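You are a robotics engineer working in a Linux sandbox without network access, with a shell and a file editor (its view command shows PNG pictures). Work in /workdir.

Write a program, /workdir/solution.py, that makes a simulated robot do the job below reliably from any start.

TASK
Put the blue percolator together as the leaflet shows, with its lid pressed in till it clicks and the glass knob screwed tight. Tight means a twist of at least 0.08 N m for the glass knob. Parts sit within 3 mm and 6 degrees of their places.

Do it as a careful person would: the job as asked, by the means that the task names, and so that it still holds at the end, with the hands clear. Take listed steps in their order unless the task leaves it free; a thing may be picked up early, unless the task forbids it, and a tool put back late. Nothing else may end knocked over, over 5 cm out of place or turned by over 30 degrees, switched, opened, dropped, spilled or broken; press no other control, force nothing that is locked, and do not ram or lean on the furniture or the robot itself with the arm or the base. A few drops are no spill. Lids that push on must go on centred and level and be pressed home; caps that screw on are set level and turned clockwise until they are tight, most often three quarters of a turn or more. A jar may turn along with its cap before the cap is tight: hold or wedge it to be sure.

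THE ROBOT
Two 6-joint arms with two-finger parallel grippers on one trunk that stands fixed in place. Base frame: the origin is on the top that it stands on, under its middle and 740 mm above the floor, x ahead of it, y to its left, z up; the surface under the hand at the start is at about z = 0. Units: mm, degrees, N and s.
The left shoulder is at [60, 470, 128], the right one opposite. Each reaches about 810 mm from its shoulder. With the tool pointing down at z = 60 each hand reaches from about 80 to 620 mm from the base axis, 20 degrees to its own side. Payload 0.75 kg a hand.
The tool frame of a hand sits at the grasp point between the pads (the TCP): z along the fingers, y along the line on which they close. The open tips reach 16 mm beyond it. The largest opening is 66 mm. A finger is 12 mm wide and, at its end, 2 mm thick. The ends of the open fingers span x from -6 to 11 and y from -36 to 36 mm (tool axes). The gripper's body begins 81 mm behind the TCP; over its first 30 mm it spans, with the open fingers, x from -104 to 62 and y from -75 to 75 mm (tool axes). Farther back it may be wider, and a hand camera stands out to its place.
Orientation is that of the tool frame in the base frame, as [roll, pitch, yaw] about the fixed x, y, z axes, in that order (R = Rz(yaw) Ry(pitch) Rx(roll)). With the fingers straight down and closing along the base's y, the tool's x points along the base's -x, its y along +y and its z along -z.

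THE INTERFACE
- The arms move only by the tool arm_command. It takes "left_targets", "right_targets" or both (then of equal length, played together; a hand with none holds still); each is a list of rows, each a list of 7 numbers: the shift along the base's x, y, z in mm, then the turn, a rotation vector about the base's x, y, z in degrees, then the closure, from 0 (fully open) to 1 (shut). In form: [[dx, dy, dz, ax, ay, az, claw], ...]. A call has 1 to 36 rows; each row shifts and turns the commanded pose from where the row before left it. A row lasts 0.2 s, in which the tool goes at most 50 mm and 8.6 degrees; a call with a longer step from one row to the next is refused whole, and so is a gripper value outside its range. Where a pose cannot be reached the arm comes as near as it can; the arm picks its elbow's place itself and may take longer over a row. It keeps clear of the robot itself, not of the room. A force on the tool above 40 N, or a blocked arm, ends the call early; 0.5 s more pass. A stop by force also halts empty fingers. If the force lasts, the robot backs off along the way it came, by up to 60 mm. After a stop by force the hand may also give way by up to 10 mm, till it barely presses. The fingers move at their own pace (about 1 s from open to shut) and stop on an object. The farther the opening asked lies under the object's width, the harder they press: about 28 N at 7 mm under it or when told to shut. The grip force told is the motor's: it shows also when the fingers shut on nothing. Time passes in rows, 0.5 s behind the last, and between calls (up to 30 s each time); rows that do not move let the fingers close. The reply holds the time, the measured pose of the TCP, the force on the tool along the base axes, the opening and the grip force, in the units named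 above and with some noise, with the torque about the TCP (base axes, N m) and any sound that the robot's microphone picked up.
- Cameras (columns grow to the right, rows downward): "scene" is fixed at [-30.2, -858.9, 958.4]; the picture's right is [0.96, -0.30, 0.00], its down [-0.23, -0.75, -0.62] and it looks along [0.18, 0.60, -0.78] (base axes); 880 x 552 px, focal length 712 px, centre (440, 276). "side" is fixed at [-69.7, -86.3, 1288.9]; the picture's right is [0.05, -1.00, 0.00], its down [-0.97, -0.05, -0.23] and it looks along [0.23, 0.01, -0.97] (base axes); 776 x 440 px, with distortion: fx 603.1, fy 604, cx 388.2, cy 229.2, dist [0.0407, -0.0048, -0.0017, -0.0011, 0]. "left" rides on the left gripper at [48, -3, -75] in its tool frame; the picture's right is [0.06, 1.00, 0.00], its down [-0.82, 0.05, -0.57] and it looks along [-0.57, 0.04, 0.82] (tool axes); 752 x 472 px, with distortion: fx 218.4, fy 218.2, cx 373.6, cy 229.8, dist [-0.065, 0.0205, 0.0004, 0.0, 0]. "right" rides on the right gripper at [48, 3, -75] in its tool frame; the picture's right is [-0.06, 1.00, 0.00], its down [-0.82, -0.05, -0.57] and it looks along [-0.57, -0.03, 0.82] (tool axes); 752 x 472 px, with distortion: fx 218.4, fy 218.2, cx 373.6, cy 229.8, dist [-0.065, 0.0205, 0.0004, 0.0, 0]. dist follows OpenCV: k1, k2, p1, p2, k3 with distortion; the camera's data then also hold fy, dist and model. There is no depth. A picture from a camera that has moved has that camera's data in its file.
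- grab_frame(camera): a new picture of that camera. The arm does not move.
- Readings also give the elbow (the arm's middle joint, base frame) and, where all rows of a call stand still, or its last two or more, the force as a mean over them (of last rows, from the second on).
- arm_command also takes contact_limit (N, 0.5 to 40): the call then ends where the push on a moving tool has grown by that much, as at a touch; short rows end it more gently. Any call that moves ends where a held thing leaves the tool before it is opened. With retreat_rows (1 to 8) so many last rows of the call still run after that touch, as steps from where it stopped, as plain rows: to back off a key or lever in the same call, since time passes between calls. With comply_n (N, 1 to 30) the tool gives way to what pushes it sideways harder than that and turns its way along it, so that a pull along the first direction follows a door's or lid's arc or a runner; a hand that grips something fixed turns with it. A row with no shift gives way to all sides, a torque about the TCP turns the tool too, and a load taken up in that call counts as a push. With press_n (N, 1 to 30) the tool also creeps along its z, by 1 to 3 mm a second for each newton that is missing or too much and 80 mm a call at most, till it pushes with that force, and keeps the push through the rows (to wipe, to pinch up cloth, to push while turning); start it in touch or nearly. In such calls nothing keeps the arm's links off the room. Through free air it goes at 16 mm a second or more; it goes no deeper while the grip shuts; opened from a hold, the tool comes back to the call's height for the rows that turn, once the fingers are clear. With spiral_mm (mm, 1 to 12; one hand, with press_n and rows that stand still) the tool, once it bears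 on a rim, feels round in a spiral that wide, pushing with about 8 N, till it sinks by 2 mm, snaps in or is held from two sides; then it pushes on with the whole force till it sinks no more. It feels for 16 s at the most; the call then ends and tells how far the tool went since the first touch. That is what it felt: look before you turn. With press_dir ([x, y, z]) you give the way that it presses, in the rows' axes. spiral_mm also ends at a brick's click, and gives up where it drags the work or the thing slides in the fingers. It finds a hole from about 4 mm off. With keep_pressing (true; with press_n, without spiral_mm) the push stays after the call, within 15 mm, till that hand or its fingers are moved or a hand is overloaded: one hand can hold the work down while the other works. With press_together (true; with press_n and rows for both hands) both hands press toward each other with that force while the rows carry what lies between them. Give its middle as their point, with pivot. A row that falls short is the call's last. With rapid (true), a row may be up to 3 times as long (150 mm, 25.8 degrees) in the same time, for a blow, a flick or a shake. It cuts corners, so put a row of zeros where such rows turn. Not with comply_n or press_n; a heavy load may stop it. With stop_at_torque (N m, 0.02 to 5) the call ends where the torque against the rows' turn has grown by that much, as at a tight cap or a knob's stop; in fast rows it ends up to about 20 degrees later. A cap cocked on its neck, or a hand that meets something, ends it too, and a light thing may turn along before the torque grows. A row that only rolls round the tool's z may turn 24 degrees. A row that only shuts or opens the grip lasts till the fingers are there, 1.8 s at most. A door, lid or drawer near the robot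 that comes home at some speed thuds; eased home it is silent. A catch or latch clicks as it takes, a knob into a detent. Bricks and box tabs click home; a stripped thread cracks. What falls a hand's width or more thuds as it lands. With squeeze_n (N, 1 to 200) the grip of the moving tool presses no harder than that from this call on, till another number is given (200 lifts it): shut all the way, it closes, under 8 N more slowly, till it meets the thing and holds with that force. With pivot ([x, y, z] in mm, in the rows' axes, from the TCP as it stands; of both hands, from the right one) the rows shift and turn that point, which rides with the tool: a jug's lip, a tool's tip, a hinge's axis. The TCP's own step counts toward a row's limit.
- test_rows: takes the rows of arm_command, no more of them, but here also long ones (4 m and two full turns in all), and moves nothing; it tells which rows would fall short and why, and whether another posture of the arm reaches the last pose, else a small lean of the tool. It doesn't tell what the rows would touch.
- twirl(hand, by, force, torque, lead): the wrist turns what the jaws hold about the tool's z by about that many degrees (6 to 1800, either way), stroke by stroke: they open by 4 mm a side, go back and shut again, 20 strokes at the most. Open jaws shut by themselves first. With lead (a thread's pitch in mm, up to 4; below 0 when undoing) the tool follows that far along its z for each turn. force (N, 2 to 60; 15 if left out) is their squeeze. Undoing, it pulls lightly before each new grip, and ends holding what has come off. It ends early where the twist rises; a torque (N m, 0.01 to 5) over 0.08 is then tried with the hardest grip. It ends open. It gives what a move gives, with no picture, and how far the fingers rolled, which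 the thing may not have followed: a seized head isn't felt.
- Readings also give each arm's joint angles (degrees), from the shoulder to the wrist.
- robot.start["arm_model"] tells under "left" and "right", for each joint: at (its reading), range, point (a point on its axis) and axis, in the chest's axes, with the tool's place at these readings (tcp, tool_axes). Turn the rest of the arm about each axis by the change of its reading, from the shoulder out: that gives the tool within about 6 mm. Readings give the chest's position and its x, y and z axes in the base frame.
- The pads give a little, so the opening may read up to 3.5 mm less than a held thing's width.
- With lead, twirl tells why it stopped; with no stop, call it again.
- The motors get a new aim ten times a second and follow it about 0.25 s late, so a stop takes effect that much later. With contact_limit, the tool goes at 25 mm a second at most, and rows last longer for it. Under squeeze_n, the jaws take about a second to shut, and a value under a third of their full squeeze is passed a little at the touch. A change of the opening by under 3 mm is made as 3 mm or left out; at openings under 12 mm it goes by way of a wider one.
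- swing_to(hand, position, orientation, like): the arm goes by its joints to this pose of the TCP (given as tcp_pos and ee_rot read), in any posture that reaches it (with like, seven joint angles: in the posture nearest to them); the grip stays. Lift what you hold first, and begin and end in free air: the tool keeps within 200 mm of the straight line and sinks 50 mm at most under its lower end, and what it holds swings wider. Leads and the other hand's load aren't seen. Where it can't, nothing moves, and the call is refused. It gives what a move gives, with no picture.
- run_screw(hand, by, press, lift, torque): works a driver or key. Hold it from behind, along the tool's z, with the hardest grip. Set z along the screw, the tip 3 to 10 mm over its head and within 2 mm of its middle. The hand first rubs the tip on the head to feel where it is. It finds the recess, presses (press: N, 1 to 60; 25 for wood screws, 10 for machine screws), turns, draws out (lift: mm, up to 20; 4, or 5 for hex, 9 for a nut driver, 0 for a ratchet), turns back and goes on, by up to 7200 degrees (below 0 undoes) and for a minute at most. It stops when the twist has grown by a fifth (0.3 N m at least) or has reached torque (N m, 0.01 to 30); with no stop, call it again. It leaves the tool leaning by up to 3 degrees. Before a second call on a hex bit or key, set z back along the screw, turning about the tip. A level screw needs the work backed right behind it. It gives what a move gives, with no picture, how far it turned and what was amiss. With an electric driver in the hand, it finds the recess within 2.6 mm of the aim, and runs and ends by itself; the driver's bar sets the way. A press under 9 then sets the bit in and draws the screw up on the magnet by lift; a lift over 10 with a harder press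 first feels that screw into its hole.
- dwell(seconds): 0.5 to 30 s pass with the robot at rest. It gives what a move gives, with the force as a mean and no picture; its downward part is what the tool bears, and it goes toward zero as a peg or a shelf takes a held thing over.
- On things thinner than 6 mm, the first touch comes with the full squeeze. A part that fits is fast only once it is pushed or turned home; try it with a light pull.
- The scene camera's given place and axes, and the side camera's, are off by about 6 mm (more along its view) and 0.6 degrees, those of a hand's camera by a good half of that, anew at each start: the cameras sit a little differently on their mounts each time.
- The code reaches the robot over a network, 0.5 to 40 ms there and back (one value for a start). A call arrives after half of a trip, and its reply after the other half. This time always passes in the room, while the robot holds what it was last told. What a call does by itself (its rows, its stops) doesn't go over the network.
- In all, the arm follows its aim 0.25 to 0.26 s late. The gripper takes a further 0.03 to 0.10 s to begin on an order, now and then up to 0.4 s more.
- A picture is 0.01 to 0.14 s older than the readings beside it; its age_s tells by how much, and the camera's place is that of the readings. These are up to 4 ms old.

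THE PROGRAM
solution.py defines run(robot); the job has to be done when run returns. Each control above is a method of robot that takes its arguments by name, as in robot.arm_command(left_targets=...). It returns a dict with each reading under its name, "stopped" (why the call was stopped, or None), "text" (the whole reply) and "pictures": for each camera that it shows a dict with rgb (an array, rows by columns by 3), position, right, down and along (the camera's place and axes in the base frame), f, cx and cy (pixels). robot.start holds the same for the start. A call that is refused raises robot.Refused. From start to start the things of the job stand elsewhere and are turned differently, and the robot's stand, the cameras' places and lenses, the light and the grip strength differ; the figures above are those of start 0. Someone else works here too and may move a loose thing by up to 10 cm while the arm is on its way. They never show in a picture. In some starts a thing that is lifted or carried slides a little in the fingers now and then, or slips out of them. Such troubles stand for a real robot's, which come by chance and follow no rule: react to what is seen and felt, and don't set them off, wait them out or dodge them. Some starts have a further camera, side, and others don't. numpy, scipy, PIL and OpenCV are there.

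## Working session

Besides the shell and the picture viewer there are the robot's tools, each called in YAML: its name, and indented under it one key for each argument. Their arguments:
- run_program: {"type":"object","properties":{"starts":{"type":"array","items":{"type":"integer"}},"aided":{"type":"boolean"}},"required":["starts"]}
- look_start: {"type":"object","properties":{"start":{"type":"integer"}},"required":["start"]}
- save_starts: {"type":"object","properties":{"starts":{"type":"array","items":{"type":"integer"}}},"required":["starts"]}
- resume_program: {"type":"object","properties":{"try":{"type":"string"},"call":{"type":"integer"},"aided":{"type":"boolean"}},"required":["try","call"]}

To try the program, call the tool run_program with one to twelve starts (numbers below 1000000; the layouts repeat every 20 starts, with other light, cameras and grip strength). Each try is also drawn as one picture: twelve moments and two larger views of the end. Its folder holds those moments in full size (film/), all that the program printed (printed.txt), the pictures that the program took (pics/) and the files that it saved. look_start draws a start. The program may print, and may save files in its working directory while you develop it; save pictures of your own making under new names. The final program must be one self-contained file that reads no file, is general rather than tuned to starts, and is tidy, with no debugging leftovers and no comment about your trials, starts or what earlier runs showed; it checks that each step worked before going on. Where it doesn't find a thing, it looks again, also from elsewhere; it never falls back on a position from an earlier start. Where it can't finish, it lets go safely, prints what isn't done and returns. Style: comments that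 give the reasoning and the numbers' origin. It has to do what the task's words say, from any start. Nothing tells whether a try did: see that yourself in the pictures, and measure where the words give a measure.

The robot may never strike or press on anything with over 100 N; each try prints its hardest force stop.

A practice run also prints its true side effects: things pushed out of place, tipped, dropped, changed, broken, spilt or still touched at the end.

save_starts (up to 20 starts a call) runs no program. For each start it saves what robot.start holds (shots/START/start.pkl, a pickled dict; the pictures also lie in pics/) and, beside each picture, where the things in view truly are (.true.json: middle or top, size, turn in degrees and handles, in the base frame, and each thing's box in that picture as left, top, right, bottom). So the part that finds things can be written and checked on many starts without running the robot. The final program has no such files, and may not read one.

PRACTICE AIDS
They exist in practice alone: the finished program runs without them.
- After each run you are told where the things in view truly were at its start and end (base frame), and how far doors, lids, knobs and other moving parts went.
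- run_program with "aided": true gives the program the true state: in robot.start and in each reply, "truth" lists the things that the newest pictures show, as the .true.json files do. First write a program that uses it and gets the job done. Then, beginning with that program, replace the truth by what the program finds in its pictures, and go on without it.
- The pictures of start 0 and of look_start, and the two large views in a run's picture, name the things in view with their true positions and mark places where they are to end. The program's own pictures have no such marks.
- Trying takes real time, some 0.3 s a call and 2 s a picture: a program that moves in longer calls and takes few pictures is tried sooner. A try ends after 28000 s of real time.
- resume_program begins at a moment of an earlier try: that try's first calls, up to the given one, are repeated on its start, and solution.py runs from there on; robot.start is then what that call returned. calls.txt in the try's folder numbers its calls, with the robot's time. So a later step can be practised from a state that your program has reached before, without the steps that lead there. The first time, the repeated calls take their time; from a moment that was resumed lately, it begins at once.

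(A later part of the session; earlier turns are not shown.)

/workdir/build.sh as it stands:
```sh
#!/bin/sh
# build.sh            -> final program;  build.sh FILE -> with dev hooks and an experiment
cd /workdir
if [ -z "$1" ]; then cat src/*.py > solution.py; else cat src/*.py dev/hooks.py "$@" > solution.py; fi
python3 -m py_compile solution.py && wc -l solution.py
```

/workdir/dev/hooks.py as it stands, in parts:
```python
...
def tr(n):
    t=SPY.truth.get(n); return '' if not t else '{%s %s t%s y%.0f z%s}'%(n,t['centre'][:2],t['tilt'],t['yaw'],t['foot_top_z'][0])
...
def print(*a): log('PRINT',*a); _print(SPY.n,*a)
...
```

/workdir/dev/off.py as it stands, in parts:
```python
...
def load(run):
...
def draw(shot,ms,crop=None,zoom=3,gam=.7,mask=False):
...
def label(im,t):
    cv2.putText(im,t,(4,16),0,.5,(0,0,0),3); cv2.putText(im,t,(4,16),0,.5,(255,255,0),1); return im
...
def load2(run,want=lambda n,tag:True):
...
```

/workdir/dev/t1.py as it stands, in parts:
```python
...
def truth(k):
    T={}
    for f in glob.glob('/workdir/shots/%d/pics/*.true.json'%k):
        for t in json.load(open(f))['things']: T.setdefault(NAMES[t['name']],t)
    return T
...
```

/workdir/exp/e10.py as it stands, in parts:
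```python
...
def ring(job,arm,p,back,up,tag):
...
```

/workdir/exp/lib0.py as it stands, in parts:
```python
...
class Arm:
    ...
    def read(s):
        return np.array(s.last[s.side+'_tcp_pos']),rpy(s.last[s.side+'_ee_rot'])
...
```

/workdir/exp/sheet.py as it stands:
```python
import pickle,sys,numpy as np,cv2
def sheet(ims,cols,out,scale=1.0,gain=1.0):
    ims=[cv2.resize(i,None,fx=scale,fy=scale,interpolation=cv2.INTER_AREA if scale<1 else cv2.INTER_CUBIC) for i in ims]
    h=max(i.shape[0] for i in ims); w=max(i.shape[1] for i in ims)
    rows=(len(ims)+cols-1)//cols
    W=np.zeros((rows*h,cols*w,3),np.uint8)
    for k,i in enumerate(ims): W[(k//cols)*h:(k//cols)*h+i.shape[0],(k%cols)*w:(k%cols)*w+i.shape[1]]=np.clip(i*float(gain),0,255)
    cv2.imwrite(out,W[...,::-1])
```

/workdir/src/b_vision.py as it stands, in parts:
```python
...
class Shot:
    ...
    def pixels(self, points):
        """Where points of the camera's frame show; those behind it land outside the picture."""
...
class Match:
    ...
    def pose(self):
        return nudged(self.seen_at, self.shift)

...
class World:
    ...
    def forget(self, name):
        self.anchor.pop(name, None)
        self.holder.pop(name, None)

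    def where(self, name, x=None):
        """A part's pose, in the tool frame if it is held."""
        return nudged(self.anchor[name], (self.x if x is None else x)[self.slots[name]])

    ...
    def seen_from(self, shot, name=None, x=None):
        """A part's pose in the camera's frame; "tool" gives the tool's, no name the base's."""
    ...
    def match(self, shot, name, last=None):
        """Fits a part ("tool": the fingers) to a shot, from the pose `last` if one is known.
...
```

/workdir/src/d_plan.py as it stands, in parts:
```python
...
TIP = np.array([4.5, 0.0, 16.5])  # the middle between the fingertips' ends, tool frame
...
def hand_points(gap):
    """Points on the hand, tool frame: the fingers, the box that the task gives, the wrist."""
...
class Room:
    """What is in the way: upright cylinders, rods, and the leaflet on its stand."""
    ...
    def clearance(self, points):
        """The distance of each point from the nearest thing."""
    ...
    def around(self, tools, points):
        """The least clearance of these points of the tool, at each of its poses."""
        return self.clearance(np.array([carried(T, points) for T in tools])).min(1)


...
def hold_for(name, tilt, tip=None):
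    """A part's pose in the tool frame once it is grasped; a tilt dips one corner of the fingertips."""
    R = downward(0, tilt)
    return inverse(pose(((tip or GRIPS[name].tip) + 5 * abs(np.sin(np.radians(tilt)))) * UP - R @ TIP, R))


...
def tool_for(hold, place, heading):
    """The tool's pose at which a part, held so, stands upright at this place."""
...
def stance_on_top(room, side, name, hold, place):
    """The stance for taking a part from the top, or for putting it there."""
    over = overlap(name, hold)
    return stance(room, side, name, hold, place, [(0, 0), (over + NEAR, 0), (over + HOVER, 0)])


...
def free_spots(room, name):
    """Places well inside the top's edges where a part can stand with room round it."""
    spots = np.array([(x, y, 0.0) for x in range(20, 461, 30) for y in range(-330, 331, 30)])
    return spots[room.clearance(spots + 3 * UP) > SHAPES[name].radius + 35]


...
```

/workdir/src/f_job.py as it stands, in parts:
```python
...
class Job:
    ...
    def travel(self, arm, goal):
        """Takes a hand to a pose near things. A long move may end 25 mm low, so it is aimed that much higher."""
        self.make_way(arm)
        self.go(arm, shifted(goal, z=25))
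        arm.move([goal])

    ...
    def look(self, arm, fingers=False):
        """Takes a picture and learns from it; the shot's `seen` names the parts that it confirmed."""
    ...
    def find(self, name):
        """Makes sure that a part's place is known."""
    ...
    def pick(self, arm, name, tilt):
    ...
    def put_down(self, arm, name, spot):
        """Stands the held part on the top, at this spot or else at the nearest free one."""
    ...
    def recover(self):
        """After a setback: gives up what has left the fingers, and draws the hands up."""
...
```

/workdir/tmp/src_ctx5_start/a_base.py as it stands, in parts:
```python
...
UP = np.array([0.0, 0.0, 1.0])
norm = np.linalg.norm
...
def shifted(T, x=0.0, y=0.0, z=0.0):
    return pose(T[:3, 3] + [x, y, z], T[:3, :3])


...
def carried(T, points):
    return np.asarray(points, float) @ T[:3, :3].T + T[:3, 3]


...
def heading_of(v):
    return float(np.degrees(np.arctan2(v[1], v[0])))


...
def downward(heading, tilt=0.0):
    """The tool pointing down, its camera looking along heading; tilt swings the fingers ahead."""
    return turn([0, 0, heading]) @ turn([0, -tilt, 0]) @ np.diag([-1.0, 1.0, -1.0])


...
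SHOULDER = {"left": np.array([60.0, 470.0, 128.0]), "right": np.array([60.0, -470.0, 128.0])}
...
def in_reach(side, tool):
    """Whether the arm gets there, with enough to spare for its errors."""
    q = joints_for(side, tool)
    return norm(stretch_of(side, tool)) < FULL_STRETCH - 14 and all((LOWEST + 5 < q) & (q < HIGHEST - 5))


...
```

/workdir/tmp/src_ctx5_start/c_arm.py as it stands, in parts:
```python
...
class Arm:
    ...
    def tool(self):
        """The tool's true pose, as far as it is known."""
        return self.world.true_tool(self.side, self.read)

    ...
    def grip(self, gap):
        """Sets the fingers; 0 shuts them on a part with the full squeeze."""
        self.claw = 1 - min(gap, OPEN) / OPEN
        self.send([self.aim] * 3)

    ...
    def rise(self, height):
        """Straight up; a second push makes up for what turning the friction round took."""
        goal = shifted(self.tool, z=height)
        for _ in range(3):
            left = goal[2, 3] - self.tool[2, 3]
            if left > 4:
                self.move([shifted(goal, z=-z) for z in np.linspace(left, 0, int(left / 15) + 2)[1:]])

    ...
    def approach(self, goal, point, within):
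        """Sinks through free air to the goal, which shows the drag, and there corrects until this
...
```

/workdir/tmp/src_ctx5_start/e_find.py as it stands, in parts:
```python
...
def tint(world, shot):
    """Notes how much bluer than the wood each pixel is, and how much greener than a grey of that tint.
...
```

```bash
cd /workdir; for r in 19 9 12; do echo == $r; grep -B5 "!!.*left the tool" runs/023_start$r/log.txt | cut -c1-200; done; grep -B6 -A3 "doesn't get" runs/023_start1/log.txt | cut -c1-200
```

```text
== 19
 182   lower True 5 calls [0.1 1.3 0. ] F -1.1 drag 2.6
 189   lower True 7 calls [-0.2  0.4  1.8] F 0.3 drag 2.2
 191   look basket 0.65/162/s1 
 196   look basket 0.73/138/s0 ~plate 0.99/20/s1 | hand [10.3 -0.  44.4] lean [-12.4  -0. ] gap 13.7 {basket [139.0, 118.0] t0 y-92 z36.0}
 196 fit right basket 63.84850373333232
 197    !! stopped in row 5 (right hand): the held thing left the tool; the commanded pose is now the measured one stopped in row 5 (right hand): the held thing left the tool; the commanded pose is no
--
 217   lower True 3 calls [-0.1 -0.1 -0.7] F 3.7 drag 4.2
 219   lower True 2 calls [ 0.4 -1.  -0.1] F 4.2 drag 4.2
 221   look basket 0.70/164/s0 ~plate 0.70/20/s7 pot 0.85/24/s1 
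 226   look basket 0.76/141/s1 ~plate 0.72/22/s3 pot 0.68/61/s2 | hand [ 9.8  0.1 46.5] lean [-11.4   0. ] gap 13.4 {basket [172.0, 63.0] t0 y-107 z33.0}
 226 put_down left basket [ 110. -120.    0.]
 227    !! stopped in row 5 (left hand): the held thing left the tool; the commanded pose is now the measured one stopped in row 5 (left hand): the held thing left the tool; the commanded pose is now 
--
 328   lower True 3 calls [-0.4  1.6  0.1] F 2.8 drag 5.5
 332   lower True 4 calls [-0.1  0.8 -0.2] F 4.7 drag 5.3
 334   look plate 0.60/122/s1 
 339   look plate 0.62/94/s1 | hand [ 1.8 -0.  25.9] lean [9.3 1.4] gap 18.7 {plate [245.0, 175.0] t0 y-101 z36.0}
 339 fit left plate -204.72338934737638
 340    !! stopped in row 5 (left hand): the held thing left the tool; the commanded pose is now the measured one stopped in row 5 (left hand): the held thing left the tool; the commanded pose is now 
== 9
 369   approach 3 calls [-0.3 -0.6 -1. ] drag 4.7
 371   lower True 2 calls [-0.1  0.  -0.1] F 3.6 drag 4.7
 373   lower True 2 calls [-0.   0.6  0. ] F 3.9 drag 4.3
 375   look lid 0.78/148/s0 
 380   look lid 0.74/127/s0 | hand [-3.4 -0.1 38.1] lean [17.5  0. ] gap 33.1 {lid [126.0, -184.0] t0 y138 z35.0}
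 381    !! stopped in row 4 (right hand): the held thing left the tool; the commanded pose is now the measured one stopped in row 4 (right hand): the held thing left the tool; the commanded pose is no
== 12
 126   look basket 0.74/184/s1 
 129   approach 3 calls [-0.1  0.6  0.4] drag 4.8
 132   lower True 3 calls [ 1.3  0.4 -0.3] F 3.7 drag 4.9
 135   lower True 3 calls [ 0.4 -1.3  0.1] F 2.4 drag 4.7
 137   look basket 0.73/166/s1 
 141    !! stopped in row 1 (left hand): the held thing left the tool; the commanded pose is now the measured one stopped in row 1 (left hand): the held thing left the tool; the commanded pose is now 
 252   look lid 0.66/149/s4 
 257   look lid 0.69/128/s2 ~pot 0.90/20/s1 | hand [ 3.7 -0.2 39.1] lean [1.5 0.5] gap 32.6 {lid [48.0, -139.0] t1 y-171 z35.0}
 257 fit right lid -17.277744652107273
 262   look lid 0.67/128/s0 plate 0.83/47/s15 pot 0.94/70/s2 knob 0.54/67/s8 | hand [ 3.5 -0.2 39.3] lean [1.6 0.5] gap 32.6 {lid [239.0, -28.0] t1 y63 z158.0}
 265   approach 2 calls [ 0.8 -1.3  1.3] drag 3.7
 267   look lid 0.68/128/s0 | hand [ 3.4 -0.2 39.4] lean [1.5 0.4] gap 32.6 {lid [216.0, 19.0] t1 y63 z142.0}
 282 PRINT Setback: the right hand doesn't get to its place.
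 282 recover
 283 fit right lid -17.267658089971334
 288   look lid 0.67/128/s0 plate 0.89/41/s3 pot 0.95/52/s0 | hand [ 3.5 -0.2 39.4] lean [1.5 0.3] gap 32.6 {lid [260.0, 3.0] t1 y63 z159.0}
```

```bash
cd /workdir && cat > tmp/k.py <<'E'
import pickle,numpy as np
np.set_printoptions(precision=0,suppress=True,linewidth=220)
for run,ns in (('023_start19',(197,227,340)),('023_start9',(381,)),('023_start12',(141,))):
    C={c[0]:c for c in pickle.load(open('runs/'+run+'/calls.pkl','rb'))[0]}
    for n in ns:
        _,_,kw,r=C[n]; s='left' if 'left_targets' in kw else 'right'; p=C[n-1][3] if s+'_tcp_pos' in C[n-1][3] else C[n-2][3]
        print(run,n,s,p[s+'_tcp_pos'],'->',r[s+'_tcp_pos'],'gap',r[s+'_finger_gap'],r.get('heard'),'F',r[s+'_ft_force']); print('   ',*np.array(kw[s+'_targets'])[:6,:6])
E
python3 tmp/k.py; grep -A14 "!!.*left the tool" runs/023_start19/log.txt | grep "found\|pick\|seek" | cut -c1-200
```

```text
023_start19 197 right [146.4, 112.1, 73.3] -> [231.0, 64.9, 107.1] gap 0.0 None F [2.7, 7.2, 1.2]
    [-1. -5.  6. -2.  0. -0.] [ 25. -11.  20.   0.   0.  -3.] [ 24. -12.   0.   0.   0.  -2.] [ 23. -13.   0.   0.   0.  -3.] [ 22. -14.   0.   0.   0.  -3.] [ 7. -5. 27.  0.  0. -1.]
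023_start19 227 left [173.5, 65.5, 81.2] -> [172.9, 67.5, 186.3] gap 0.0 None F [-0.1, -1.5, 1.0]
    [-3.  6. 11.  2.  0. -0.] [-0.  0. 26. -0.  0. -0.] [-0.  0. 26. -0.  0. -0.] [-0.  0. 26. -0.  0. -0.] [-0.  0. 26. -0.  0. -0.] [-13.   3.  -0.   0.   0.  -2.]
023_start19 340 left [248.5, 172.2, 61.4] -> [255.5, 153.1, 107.8] gap 0.0 None F [0.5, -1.2, 0.0]
    [-2.  4. 19.  1.  0.  0.] [ 3. -7. 20.  0. -0. -8.] [ 3. -7.  0. -0. -0. -8.] [ 3. -7.  0. -0. -0. -8.] [ 3. -7. -0. -0. -0. -8.] [ 3. -7. -0. -0. -0. -8.]
023_start9 381 right [131.9, -173.1, 75.2] -> [132.5, -179.6, 101.3] gap 0.0 None F [-1.7, -5.8, -1.4]
    [-2. -6. 21. -1.  0. -1.] [ 1. -2. -0.  3. -1. -4.] [ 1. -2. -0.  3. -1. -4.] [ 0. -2. -0.  3. -1. -4.] [ 0. -2. -0.  3. -1. -4.] [ 0. -2.  0.  3. -2. -4.]
023_start12 141 left [196.1, 117.5, 79.1] -> [196.2, 117.4, 80.2] gap 0.0 None F [0.4, -1.1, -0.1]
    [0. 0. 0. 0. 0. 0.]
 199 seek basket [230.   74.1 114.1]
 203 found pot [7.9 2.4] lid [7.8 4.2] knob [9.2 2.4] stem [6.3 3.1] plate [4.6 3.8] basket [5.8 3.2] handle [129.0] leaflet [ 594.8 -361. ] {pot [250.0, -69.0] t0 y128 z0.0}
 203 pick left basket 12
 229 seek basket [176.2  66.9 186.2]
 232 found pot [8.2 3.5] lid [7.6 4.2] knob [9.2 2.4] stem [5.8 3.9] plate [4.2 3.6] basket [5.6 0.8] handle [129.0] leaflet [ 594.8 -361. ] {pot [250.0, -69.0] t0 y128 z0.0}
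 232 pick left basket -12
 343 seek plate [259.4 153.1 107.6]
 346 found pot [8.7 2.2] lid [7.9 3.4] knob [9.1 1.4] stem [6.4 1.8] basket [6.5 2.6] plate [5.1 3.2] handle [129.0] leaflet [ 594.8 -361. ] {pot [250.0, -69.0] t0 y128 z0.0}
 346 pick left plate -9.0
```

View /workdir/runs/023_start19/film.png

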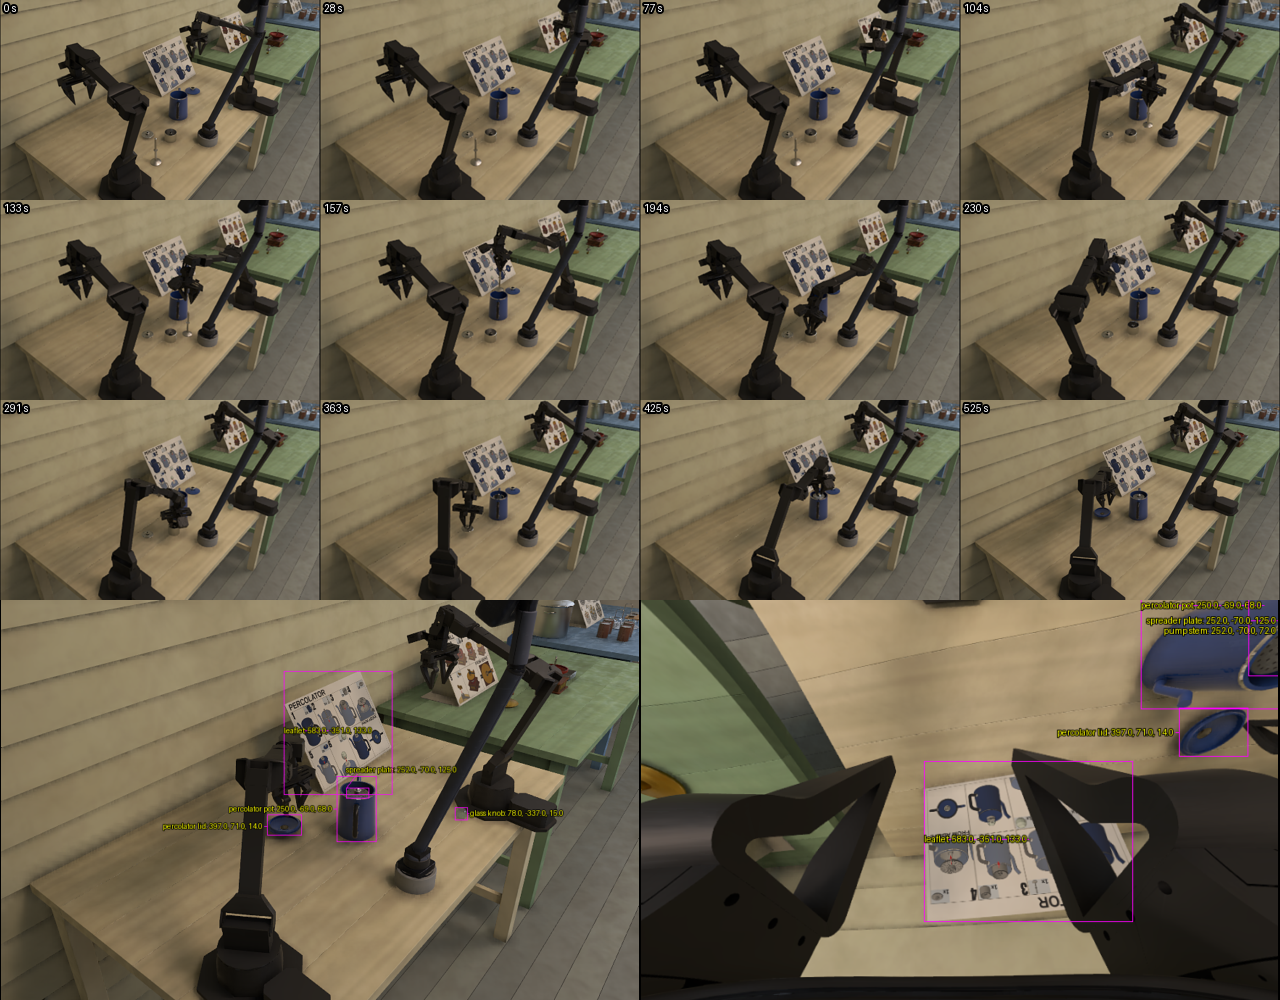

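```bash
cd /workdir && cat > dev/drop.py <<'E'
exec(open('/workdir/dev/off.py').read())
def cases(run):
    S=load2(run,lambda n,t:':' in t or t=='survey'); D={}
    for s in S:
        tint(s.W,s)
        if ':' in s.tag: k,n=s.tag.split(':'); D.setdefault(n,{}).setdefault(k,[]).append(s)
    for n in D: D[n]['survey']=[s for s in S if s.tag=='survey']
    return D
def centre(s,n):
    "true centre in the filter's frame"
    return np.array(s.truth[n]['centre'])+np.r_[s.W.where('pot')[:2,3]-s.truth['pot']['centre'][:2],0]
def crop(s,p,half,ms=()):
    c=carried(s.W.seen_from(s),p); q=s.pixels(c); h=half*218/c[2]
    return draw(s,ms,(q[0]-h,q[1]-h,2*h,2*h),160/h)[::-1,::-1].copy()
E
cat > tmp/k.py <<'E'
exec(open('/workdir/dev/drop.py').read())
I=[]
for r,n in ((13,'stem'),(8,'stem'),(9,'basket'),(9,'plate'),(9,'lid'),(12,'basket'),(14,'plate'),(1,'knob')):
    D=cases('023_start%d'%r)[n]
    for s in D['close'][::2]: I.append(label(crop(s,centre(s,n),{'stem':85,'knob':30,'lid':62}.get(n,50)),'%d %s'%(r,n)))
sheet(I,4,'/workdir/tmp/a.png')
E
python3 tmp/k.py
```

```text
(no output)
```

View /workdir/tmp/a.png

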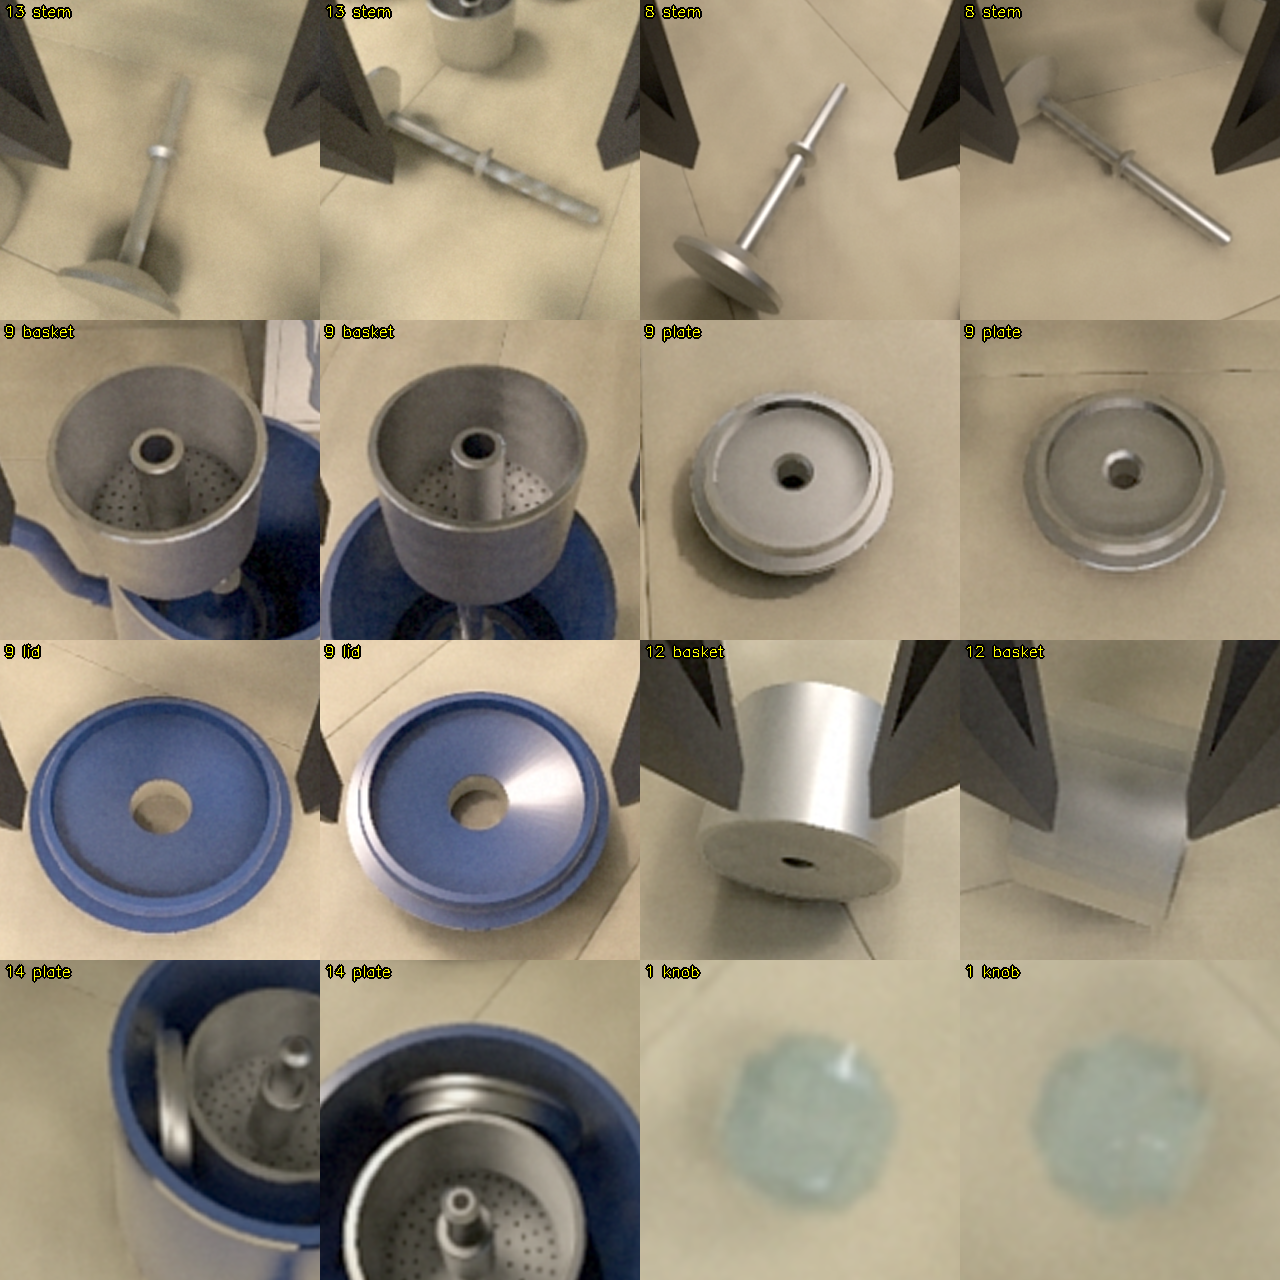

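```bash
cd /workdir && cat > tmp/k.py <<'E'
exec(open('/workdir/dev/drop.py').read())
I=[]
for r,n,k in ((13,'stem','medium'),(8,'stem','lost'),(17,'stem','lost'),(12,'basket','medium')):
    s=cases('023_start%d'%r)[n][k][1]; p=centre(s,n); rgb=s.rgb
    I.append(crop(s,p,120))
    for m in (s.blue/0.3+.25,norm(cv2.GaussianBlur(s.edges,(0,0),1.0),axis=2)*1.5):
        s.rgb=(np.clip(m,0,1)[...,None].repeat(3,2)**1.4*255).astype(np.uint8); I.append(crop(s,p,120))
sheet(I,6,'/workdir/tmp/a.png',scale=.8)
E
python3 tmp/k.py
```

```text
(no output)
```

View /workdir/tmp/a.png

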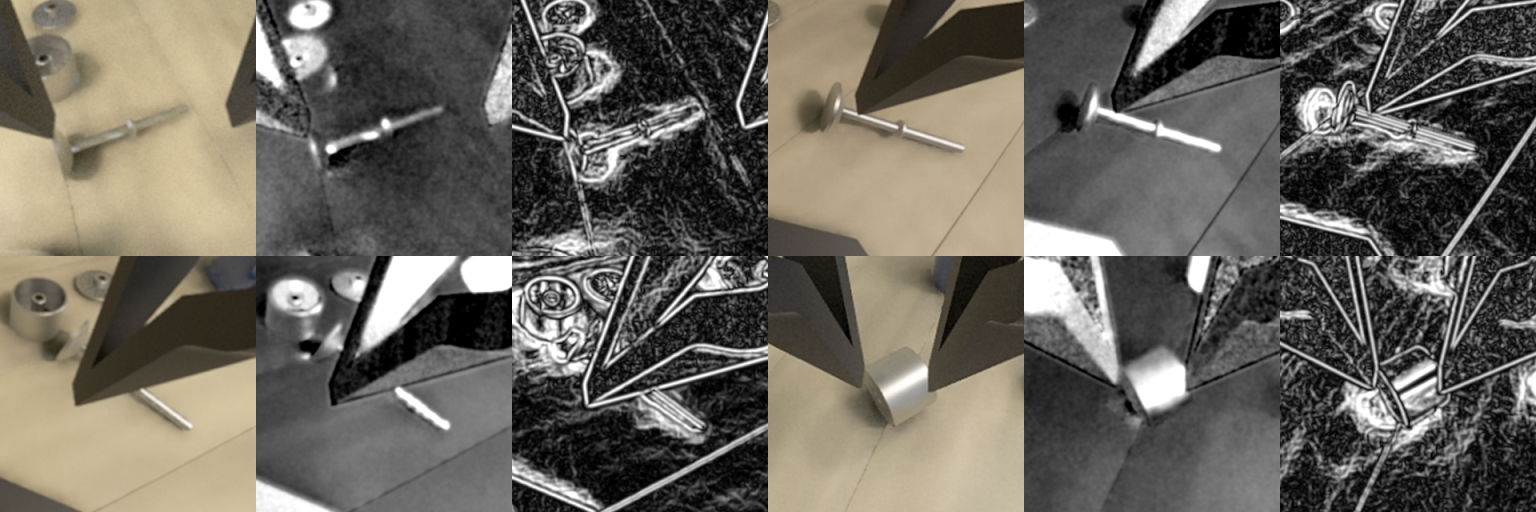

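```bash
cd /workdir
cat > tmp/k.py <<'E'
exec(open('/workdir/dev/drop.py').read())
I=[]
for r in ('022_start7','022_start55','022_start56','022_start2'):
    S=[s for s in load2(r,lambda n,t:t=='pick' and n>330) if 'knob' in s.W.anchor and norm(s.W.seen_from(s,'knob')[:3,3])<200][:3]
    for s in S:
        m=s.W.match(s,'knob'); p=carried(s.W.where('knob'),15*UP); I.append(label(crop(s,p,24,[m]),'%.2f d%.0f'%(m.share,norm(m.pose[:3,3]))))
sheet(I,6,'/workdir/tmp/a.png',scale=.8)
E
python3 tmp/k.py
```

```text
(no output)
```

View /workdir/tmp/a.png

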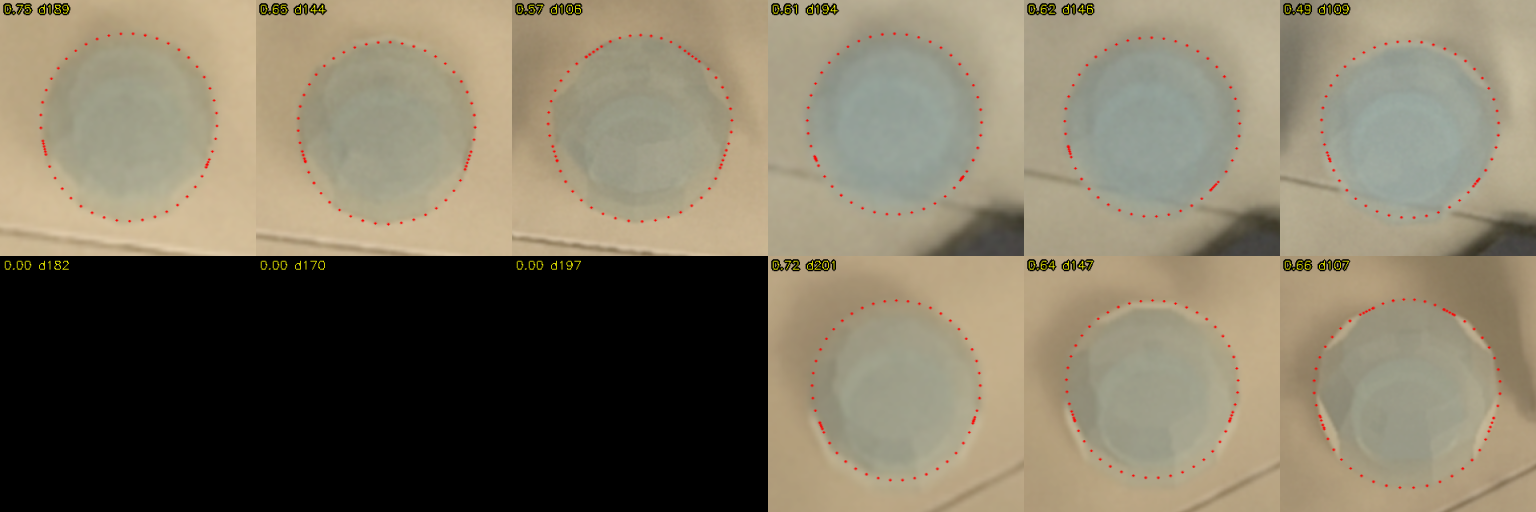

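```bash
cd /workdir && sed -n '/^def ring/,/^def after/p' exp/e10.py | head -n -1 | sed 's/>25:/>8:/' > exp/e11.py && cat >> exp/e11.py <<'E'
def _run(robot):
    job=Job(robot); W=job.world; job.find('pot'); name='knob'; rng=np.random.default_rng(int(abs(W.where('pot')[0,3])))
    p=W.where(name)[:3,3]; room=Room(W,but=[name]); side='right'; arm=job.arms[side]
    tilt=min((stance_on_top(room,side,name,hold_for(name,t),p)[0]+abs(t),t) for t in (0,-9,9))[1]
    job.pick(arm,name,tilt); room=Room(W)
    spot=max((s for s in free_spots(room,name) if s[0]>150 and 250<norm((s-SHOULDER[side])[:2])<470),key=lambda s:room.clearance(s+3*UP))
    job.put_down(arm,name,spot); SPY.grab_frame(camera=side); off=np.r_[W.where(name)[:2,3]-SPY.truth[name]['centre'][:2],0]
    q=W.where(name)[:3,3]+15*UP; W.forget(name); STACK.append('side:knob'); n=0
    for o in (100,-100,120,-120,80,-80):
        T=pose(q+22*UP,downward(heading_of(q-SHOULDER[side])+o,50))
        if n<2 and in_reach(side,T) and Room(W).around([T],hand_points(66))[0]>20:
            arm.grip(66); job.travel(arm,shifted(T,z=30)); arm.approach(T,TIP,2); job.look(arm); arm.rise(60); n+=1
    STACK.pop()
    for k in range(5):
      try:
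        arm=job.arms[min(SHOULDER,key=lambda s:norm(q-SHOULDER[s]))]; side=arm.side; room=Room(W)
        h=stance_on_top(room,side,name,hold_for(name,0),q*[1,1,0])[1]
        if h is None: return print('no stance')
        T=tool_for(hold_for(name,0,10),q*[1,1,0],h); arm.grip(66); job.travel(arm,shifted(T,z=40)); arm.approach(T,TIP,1.5); arm.grip(0); g=arm.gap; arm.rise(40)
        C=[]
        for s in free_spots(room,name):
            for o in (-110,110):
                T=pose(s+rng.uniform(55,70)*UP,downward(heading_of(s-SHOULDER[side])+o,rng.uniform(30,60)))
                if s[0]>150 and in_reach(side,T) and in_reach(side,shifted(T,z=100)) and norm((s-SHOULDER[side])[:2])<470 and room.around([T],hand_points(66))[0]>30: C.append((room.clearance(s+3*UP)-norm(s-q)/5,T))
        job.travel(arm,max(C,key=lambda c:c[0])[1]); p=arm.tool[:2,3]; arm.grip(66); arm.rise(90); SPY.dwell(seconds=3)
        SPY.grab_frame(camera='side'); SPY.grab_frame(camera=side); q=np.array(SPY.truth[name]['centre'])+off; print('DROPPED',tr(name),q[2],'from',p,'gap',g)
        if q[2]<0: return
        ring(job,arm,q,25,75,'close%d:knob'%k); ring(job,arm,q,5,38,'near%d:knob'%k)
      except (Setback,ValueError) as e: print(e); job.recover()
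E
./build.sh exp/e11.py
```

```text
1785 solution.py
```

run_program:
  starts: [7,2,8,13,17,9]
  aided: true

```text
start 7: the program ran to its end; ended at 126 s after 102 calls; force stops 0; side effects: none; picture: runs/024_start7/film.png
truly, at the start (base frame, mm): percolator pot middle [237.0, -69.0, 68.0], turned 171.0 degrees; pump stem middle [285.0, 125.0, 68.0], turned -57.0 degrees; percolator basket middle [274.0, 253.0, 23.0], turned 164.0 degrees; spreader plate middle [294.0, 385.0, 9.0], turned -90.0 degrees; percolator lid middle [280.0, -218.0, 14.0], turned 105.0 degrees; glass knob middle [414.0, -372.0, 15.0], turned 98.0 degrees; leaflet middle [684.0, -300.0, 133.0], turned -81.0 degrees
truly, at the end (base frame, mm): percolator pot middle [237.0, -69.0, 68.0], turned 171.0 degrees; pump stem middle [285.0, 125.0, 68.0], turned -57.0 degrees; percolator basket middle [274.0, 253.0, 23.0], turned 164.0 degrees; spreader plate middle [294.0, 385.0, 9.0], turned -90.0 degrees; percolator lid middle [280.0, -218.0, 14.0], turned 105.0 degrees; glass knob middle [437.0, -330.0, 15.0], turned 102.0 degrees; leaflet middle [684.0, -300.0, 133.0], turned -81.0 degrees
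lution.py", line 1216, in travel
    self.go(arm, shifted(goal, z=25))
    ~~~~~~~^^^^^^^^^^^^^^^^^^^^^^^^^^
  File "solution.py", line 1223, in go
    arm.follow(tools)
    ~~~~~~~~~~^^^^^^^
  File "solution.py", line 644, in follow
    self.send([nudged(self.world.reading_for(self.side, T), self.lead) for T in tools])
    ~~~~~~~~~^^^^^^^^^^^^^^^^^^^^^^^^^^^^^^^^^^^^^^^^^^^^^^^^^^^^^^^^^^^^^^^^^^^^^^^^^^
  File "solution.py", line 634, in send
    raise Setback("the %s arm stopped: %s" % (self.side, reply["stopped"] or "out of reach"))
<run_path>.Setback: the right arm stopped: out of reach

calls 102 t 126.5 real 193

start 2: the program ran to its end; ended at 418 s after 355 calls; force stops 0; side effects: none; picture: runs/024_start2/film.png
truly, at the start (base frame, mm): percolator pot middle [243.0, 73.0, 68.0], turned -130.0 degrees; pump stem middle [323.0, 421.0, 68.0], turned -153.0 degrees; percolator basket middle [135.0, 313.0, 23.0], turned -32.0 degrees; spreader plate middle [335.0, 255.0, 9.0], turned -148.0 degrees; percolator lid middle [218.0, -280.0, 14.0], turned -125.0 degrees; glass knob middle [321.0, -417.0, 15.0], turned 124.0 degrees; leaflet middle [490.0, -453.0, 133.0], turned -93.0 degrees
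truly, at the end (base frame, mm): percolator pot middle [243.0, 73.0, 68.0], turned -130.0 degrees; pump stem middle [323.0, 421.0, 68.0], turned -153.0 degrees; percolator basket middle [135.0, 313.0, 23.0], turned -32.0 degrees; spreader plate middle [335.0, 255.0, 9.0], turned -148.0 degrees; percolator lid middle [218.0, -280.0, 14.0], turned -125.0 degrees; glass knob middle [328.0, -202.0, 15.0], turned 71.0 degrees; leaflet middle [490.0, -453.0, 133.0], turned -93.0 degrees
137 DROPPED {knob [429.0, -137.0] t0 y-161 z0.0} 15.0 from [ 351.4 -118.6] gap 32.1
185 DROPPED {knob [345.0, -49.0] t95 y-180 z-6.0} 17.0 from [ 348.9 -117. ] gap 32.1
233 DROPPED {knob [368.0, -107.0] t180 y-170 z0.0} 15.0 from [ 351.2 -120.4] gap 33.0
282 DROPPED {knob [377.0, -142.0] t95 y41 z-8.0} 17.0 from [ 350.3 -117.6] gap 31.2
331 DROPPED {knob [328.0, -202.0] t0 y71 z0.0} 15.0 from [ 349.8 -118.8] gap 30.3
calls 355 t 418.2 real 600

start 8: the program ran to its end; ended at 161 s after 130 calls; force stops 0; side effects: none; picture: runs/024_start8/film.png
truly, at the start (base frame, mm): percolator pot middle [223.0, -169.0, 68.0], turned -24.0 degrees; pump stem middle [337.0, 134.0, 68.0], turned 83.0 degrees; percolator basket middle [242.0, 144.0, 23.0], turned -80.0 degrees; spreader plate middle [372.0, 302.0, 9.0], turned 55.0 degrees; percolator lid middle [361.0, -354.0, 14.0], turned 100.0 degrees; glass knob middle [234.0, -498.0, 15.0], turned 166.0 degrees; leaflet middle [608.0, -425.0, 133.0], turned -86.0 degrees
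truly, at the end (base frame, mm): percolator pot middle [223.0, -169.0, 68.0], turned -24.0 degrees; pump stem middle [337.0, 134.0, 68.0], turned 83.0 degrees; percolator basket middle [242.0, 144.0, 23.0], turned -80.0 degrees; spreader plate middle [372.0, 302.0, 9.0], turned 55.0 degrees; percolator lid middle [361.0, -354.0, 14.0], turned 100.0 degrees; glass knob middle [320.0, -109.0, 15.0], turned -31.0 degrees; leaflet middle [608.0, -425.0, 133.0], turned -86.0 degrees
110 DROPPED {knob [320.0, -109.0] t0 y-31 z0.0} 15.0 from [ 352.2 -118.8] gap 31.9
130 no stance
calls 130 t 161.4 real 254

start 13: the program ran to its end; ended at 106 s after 81 calls; force stops 0; side effects: none; picture: runs/024_start13/film.png
truly, at the start (base frame, mm): percolator pot middle [57.0, -263.0, 68.0], turned 173.0 degrees; pump stem middle [239.0, -82.0, 68.0], turned -136.0 degrees; percolator basket middle [145.0, -62.0, 23.0], turned 83.0 degrees; spreader plate middle [178.0, 45.0, 9.0], turned 129.0 degrees; percolator lid middle [328.0, -304.0, 14.0], turned -142.0 degrees; glass knob middle [302.0, -593.0, 15.0], turned -49.0 degrees; leaflet middle [509.0, -462.0, 133.0], turned -97.0 degrees
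truly, at the end (base frame, mm): percolator pot middle [57.0, -263.0, 68.0], turned 173.0 degrees; pump stem middle [239.0, -82.0, 68.0], turned -136.0 degrees; percolator basket middle [145.0, -62.0, 23.0], turned 83.0 degrees; spreader plate middle [178.0, 45.0, 9.0], turned 129.0 degrees; percolator lid middle [328.0, -304.0, 14.0], turned -142.0 degrees; glass knob middle [387.0, -147.0, 15.0], turned 9.0 degrees; leaflet middle [509.0, -462.0, 133.0], turned -97.0 degrees
"solution.py", line 1740, in run
    try: _run(spy)
         ~~~~^^^^^
  File "solution.py", line 1763, in _run
    job.put_down(arm,name,spot); SPY.grab_frame(camera=side); off=np.r_[W.where(name)[:2,3]-SPY.truth[name]['centre'][:2],0]
    ~~~~~~~~~~~~^^^^^^^^^^^^^^^
  File "solution.py", line 1708, in g
    try: r=f(self,*a,**k)
           ~^^^^^^^^^^^^^
  File "solution.py", line 1393, in put_down
    self.sight(arm, name)
    ~~~~~~~~~~^^^^^^^^^^^
  File "solution.py", line 1266, in sight
    raise Setback("the %s isn't where it was" % name)
<run_path>.Setback: the knob isn't where it was

calls 81 t 105.9 real 170

start 17: the program ran to its end; ended at 75 s after 43 calls; force stops 0; side effects: none; picture: runs/024_start17/film.png
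truly, at the start (base frame, mm): percolator pot middle [241.0, -15.0, 68.0], turned -73.0 degrees; pump stem middle [418.0, 225.0, 68.0], turned -64.0 degrees; percolator basket middle [289.0, 308.0, 23.0], turned 160.0 degrees; spreader plate middle [312.0, 197.0, 9.0], turned -142.0 degrees; percolator lid middle [270.0, -218.0, 14.0], turned -100.0 degrees; glass knob middle [267.0, -498.0, 15.0], turned 139.0 degrees; leaflet middle [604.0, -270.0, 133.0], turned -105.0 degrees
truly, at the end (base frame, mm): percolator pot middle [241.0, -15.0, 68.0], turned -73.0 degrees; pump stem middle [418.0, 225.0, 68.0], turned -64.0 degrees; percolator basket middle [289.0, 308.0, 23.0], turned 160.0 degrees; spreader plate middle [312.0, 197.0, 9.0], turned -142.0 degrees; percolator lid middle [270.0, -218.0, 14.0], turned -100.0 degrees; glass knob middle [208.0, -574.0, 15.0], turned 141.0 degrees; leaflet middle [604.0, -270.0, 133.0], turned -105.0 degrees
Traceback (most recent call last):
  File "solution.py", line 1740, in run
    try: _run(spy)
         ~~~~^^^^^
  File "solution.py", line 1761, in _run
    job.pick(arm,name,tilt); room=Room(W)
    ~~~~~~~~^^^^^^^^^^^^^^^
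  File "solution.py", line 1708, in g
    try: r=f(self,*a,**k)
           ~^^^^^^^^^^^^^
  File "solution.py", line 1354, in pick
    self.sight(arm, name)
    ~~~~~~~~~~^^^^^^^^^^^
  File "solution.py", line 1266, in sight
    raise Setback("the %s isn't where it was" % name)
<run_path>.Setback: the knob isn't where it was

calls 43 t 74.9 real 130

start 9: the program ran to its end; ended at 408 s after 335 calls; force stops 0; side effects: none; picture: runs/024_start9/film.png
truly, at the start (base frame, mm): percolator pot middle [317.0, -129.0, 68.0], turned -90.0 degrees; pump stem middle [212.0, 162.0, 68.0], turned -179.0 degrees; percolator basket middle [39.0, 110.0, 23.0], turned 40.0 degrees; spreader plate middle [336.0, 328.0, 9.0], turned -34.0 degrees; percolator lid middle [126.0, -183.0, 14.0], turned 138.0 degrees; glass knob middle [333.0, -544.0, 15.0], turned -39.0 degrees; leaflet middle [562.0, -371.0, 133.0], turned -86.0 degrees
truly, at the end (base frame, mm): percolator pot middle [317.0, -129.0, 68.0], turned -90.0 degrees; pump stem middle [212.0, 162.0, 68.0], turned -179.0 degrees; percolator basket middle [39.0, 110.0, 23.0], turned 40.0 degrees; spreader plate middle [336.0, 328.0, 9.0], turned -34.0 degrees; percolator lid middle [126.0, -183.0, 14.0], turned 138.0 degrees; glass knob middle [218.0, -341.0, 17.0], turned 167.0 degrees; leaflet middle [562.0, -371.0, 133.0], turned -86.0 degrees
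119 DROPPED {knob [269.0, -351.0] t180 y-12 z0.0} 15.0 from [ 231.7 -330.3] gap 32.0
167 DROPPED {knob [184.0, -290.0] t0 y-27 z0.0} 15.0 from [ 230.5 -330.8] gap 32.0
215 DROPPED {knob [282.0, -347.0] t95 y144 z-2.0} 17.0 from [ 232.1 -330.1] gap 32.0
263 DROPPED {knob [253.0, -361.0] t95 y-10 z-2.0} 17.0 from [ 263.9 -328.9] gap 32.4
311 DROPPED {knob [218.0, -341.0] t126 y167 z-12.0} 17.0 from [ 231.4 -330.3] gap 32.4
calls 335 t 407.6 real 579
```

```bash
cd /workdir; grep "!!" runs/024_start7/log.txt | cut -c1-300; grep -B12 Traceback runs/024_start13/log.txt | cut -c1-200; cat > tmp/k.py <<'E'
exec(open('/workdir/dev/drop.py').read())
I=[]
for r in (2,9):
    D=cases('024_start%d'%r)['knob']
    for k in D:
        if k[0] in 'sn':
            for s in D[k]:
              if k[0]=='s' or s.truth['knob']['tilt']>0:
                im=crop(s,centre(s,'knob'),26).astype(float); m=np.median(im,(0,1)); I.append(label(np.clip((im-m)*2.5+150,0,255).astype(np.uint8),'%d %s t%d'%(r,k,s.truth['knob']['tilt'])))
sheet(I,7,'/workdir/tmp/a.png',scale=.7)
E
python3 tmp/k.py
```

```text
 102    !! None right hand out of reach, approached as far as the arm can: row 18 (row 18: joint 4, 6 at its end (1 is at the shoulder); short by 6.0 mm and 3.0 degrees)
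  40   look knob 0.48/53/s6 ~lid 0.72/23/s11 
  43   look knob 0.48/54/s2 
  45   approach 2 calls [ 0.2 -0.1 -0.9] drag 4.7
  50   lower True 5 calls [-0.1 -0.3 -0.4] F 5.7 drag 4.4
  52   lower True 2 calls [ 0.  -0.2 -0.3] F 4.0 drag 4.6
  54   look knob 0.37/62/s2 
  59   look knob 0.38/41/s2 | hand [ 5.8  0.1 24.8] lean [-1.7 -0.9] gap 32.2 {knob [303.0, -593.0] t0 y-49 z34.0}
  59 put_down right knob [ 380. -150.    0.]
  63   look knob 0.51/40/s0 ~stem 0.59/20/s7 | hand [ 5.9  0.2 24.9] lean [-2.3 -1.1] gap 32.2 {knob [386.0, -147.0] t2 y9 z28.0}
  68   approach 5 calls [-1.2  0.8 -0.6] drag 4.0
  75   lower False 7 calls [ -2.6  -0.1 -14.5] F 7.4 drag 3.4
  81   look ~knob 0.42/53/s1 ~stem 0.73/21/s2 
  81 Traceback (most recent call last):
```

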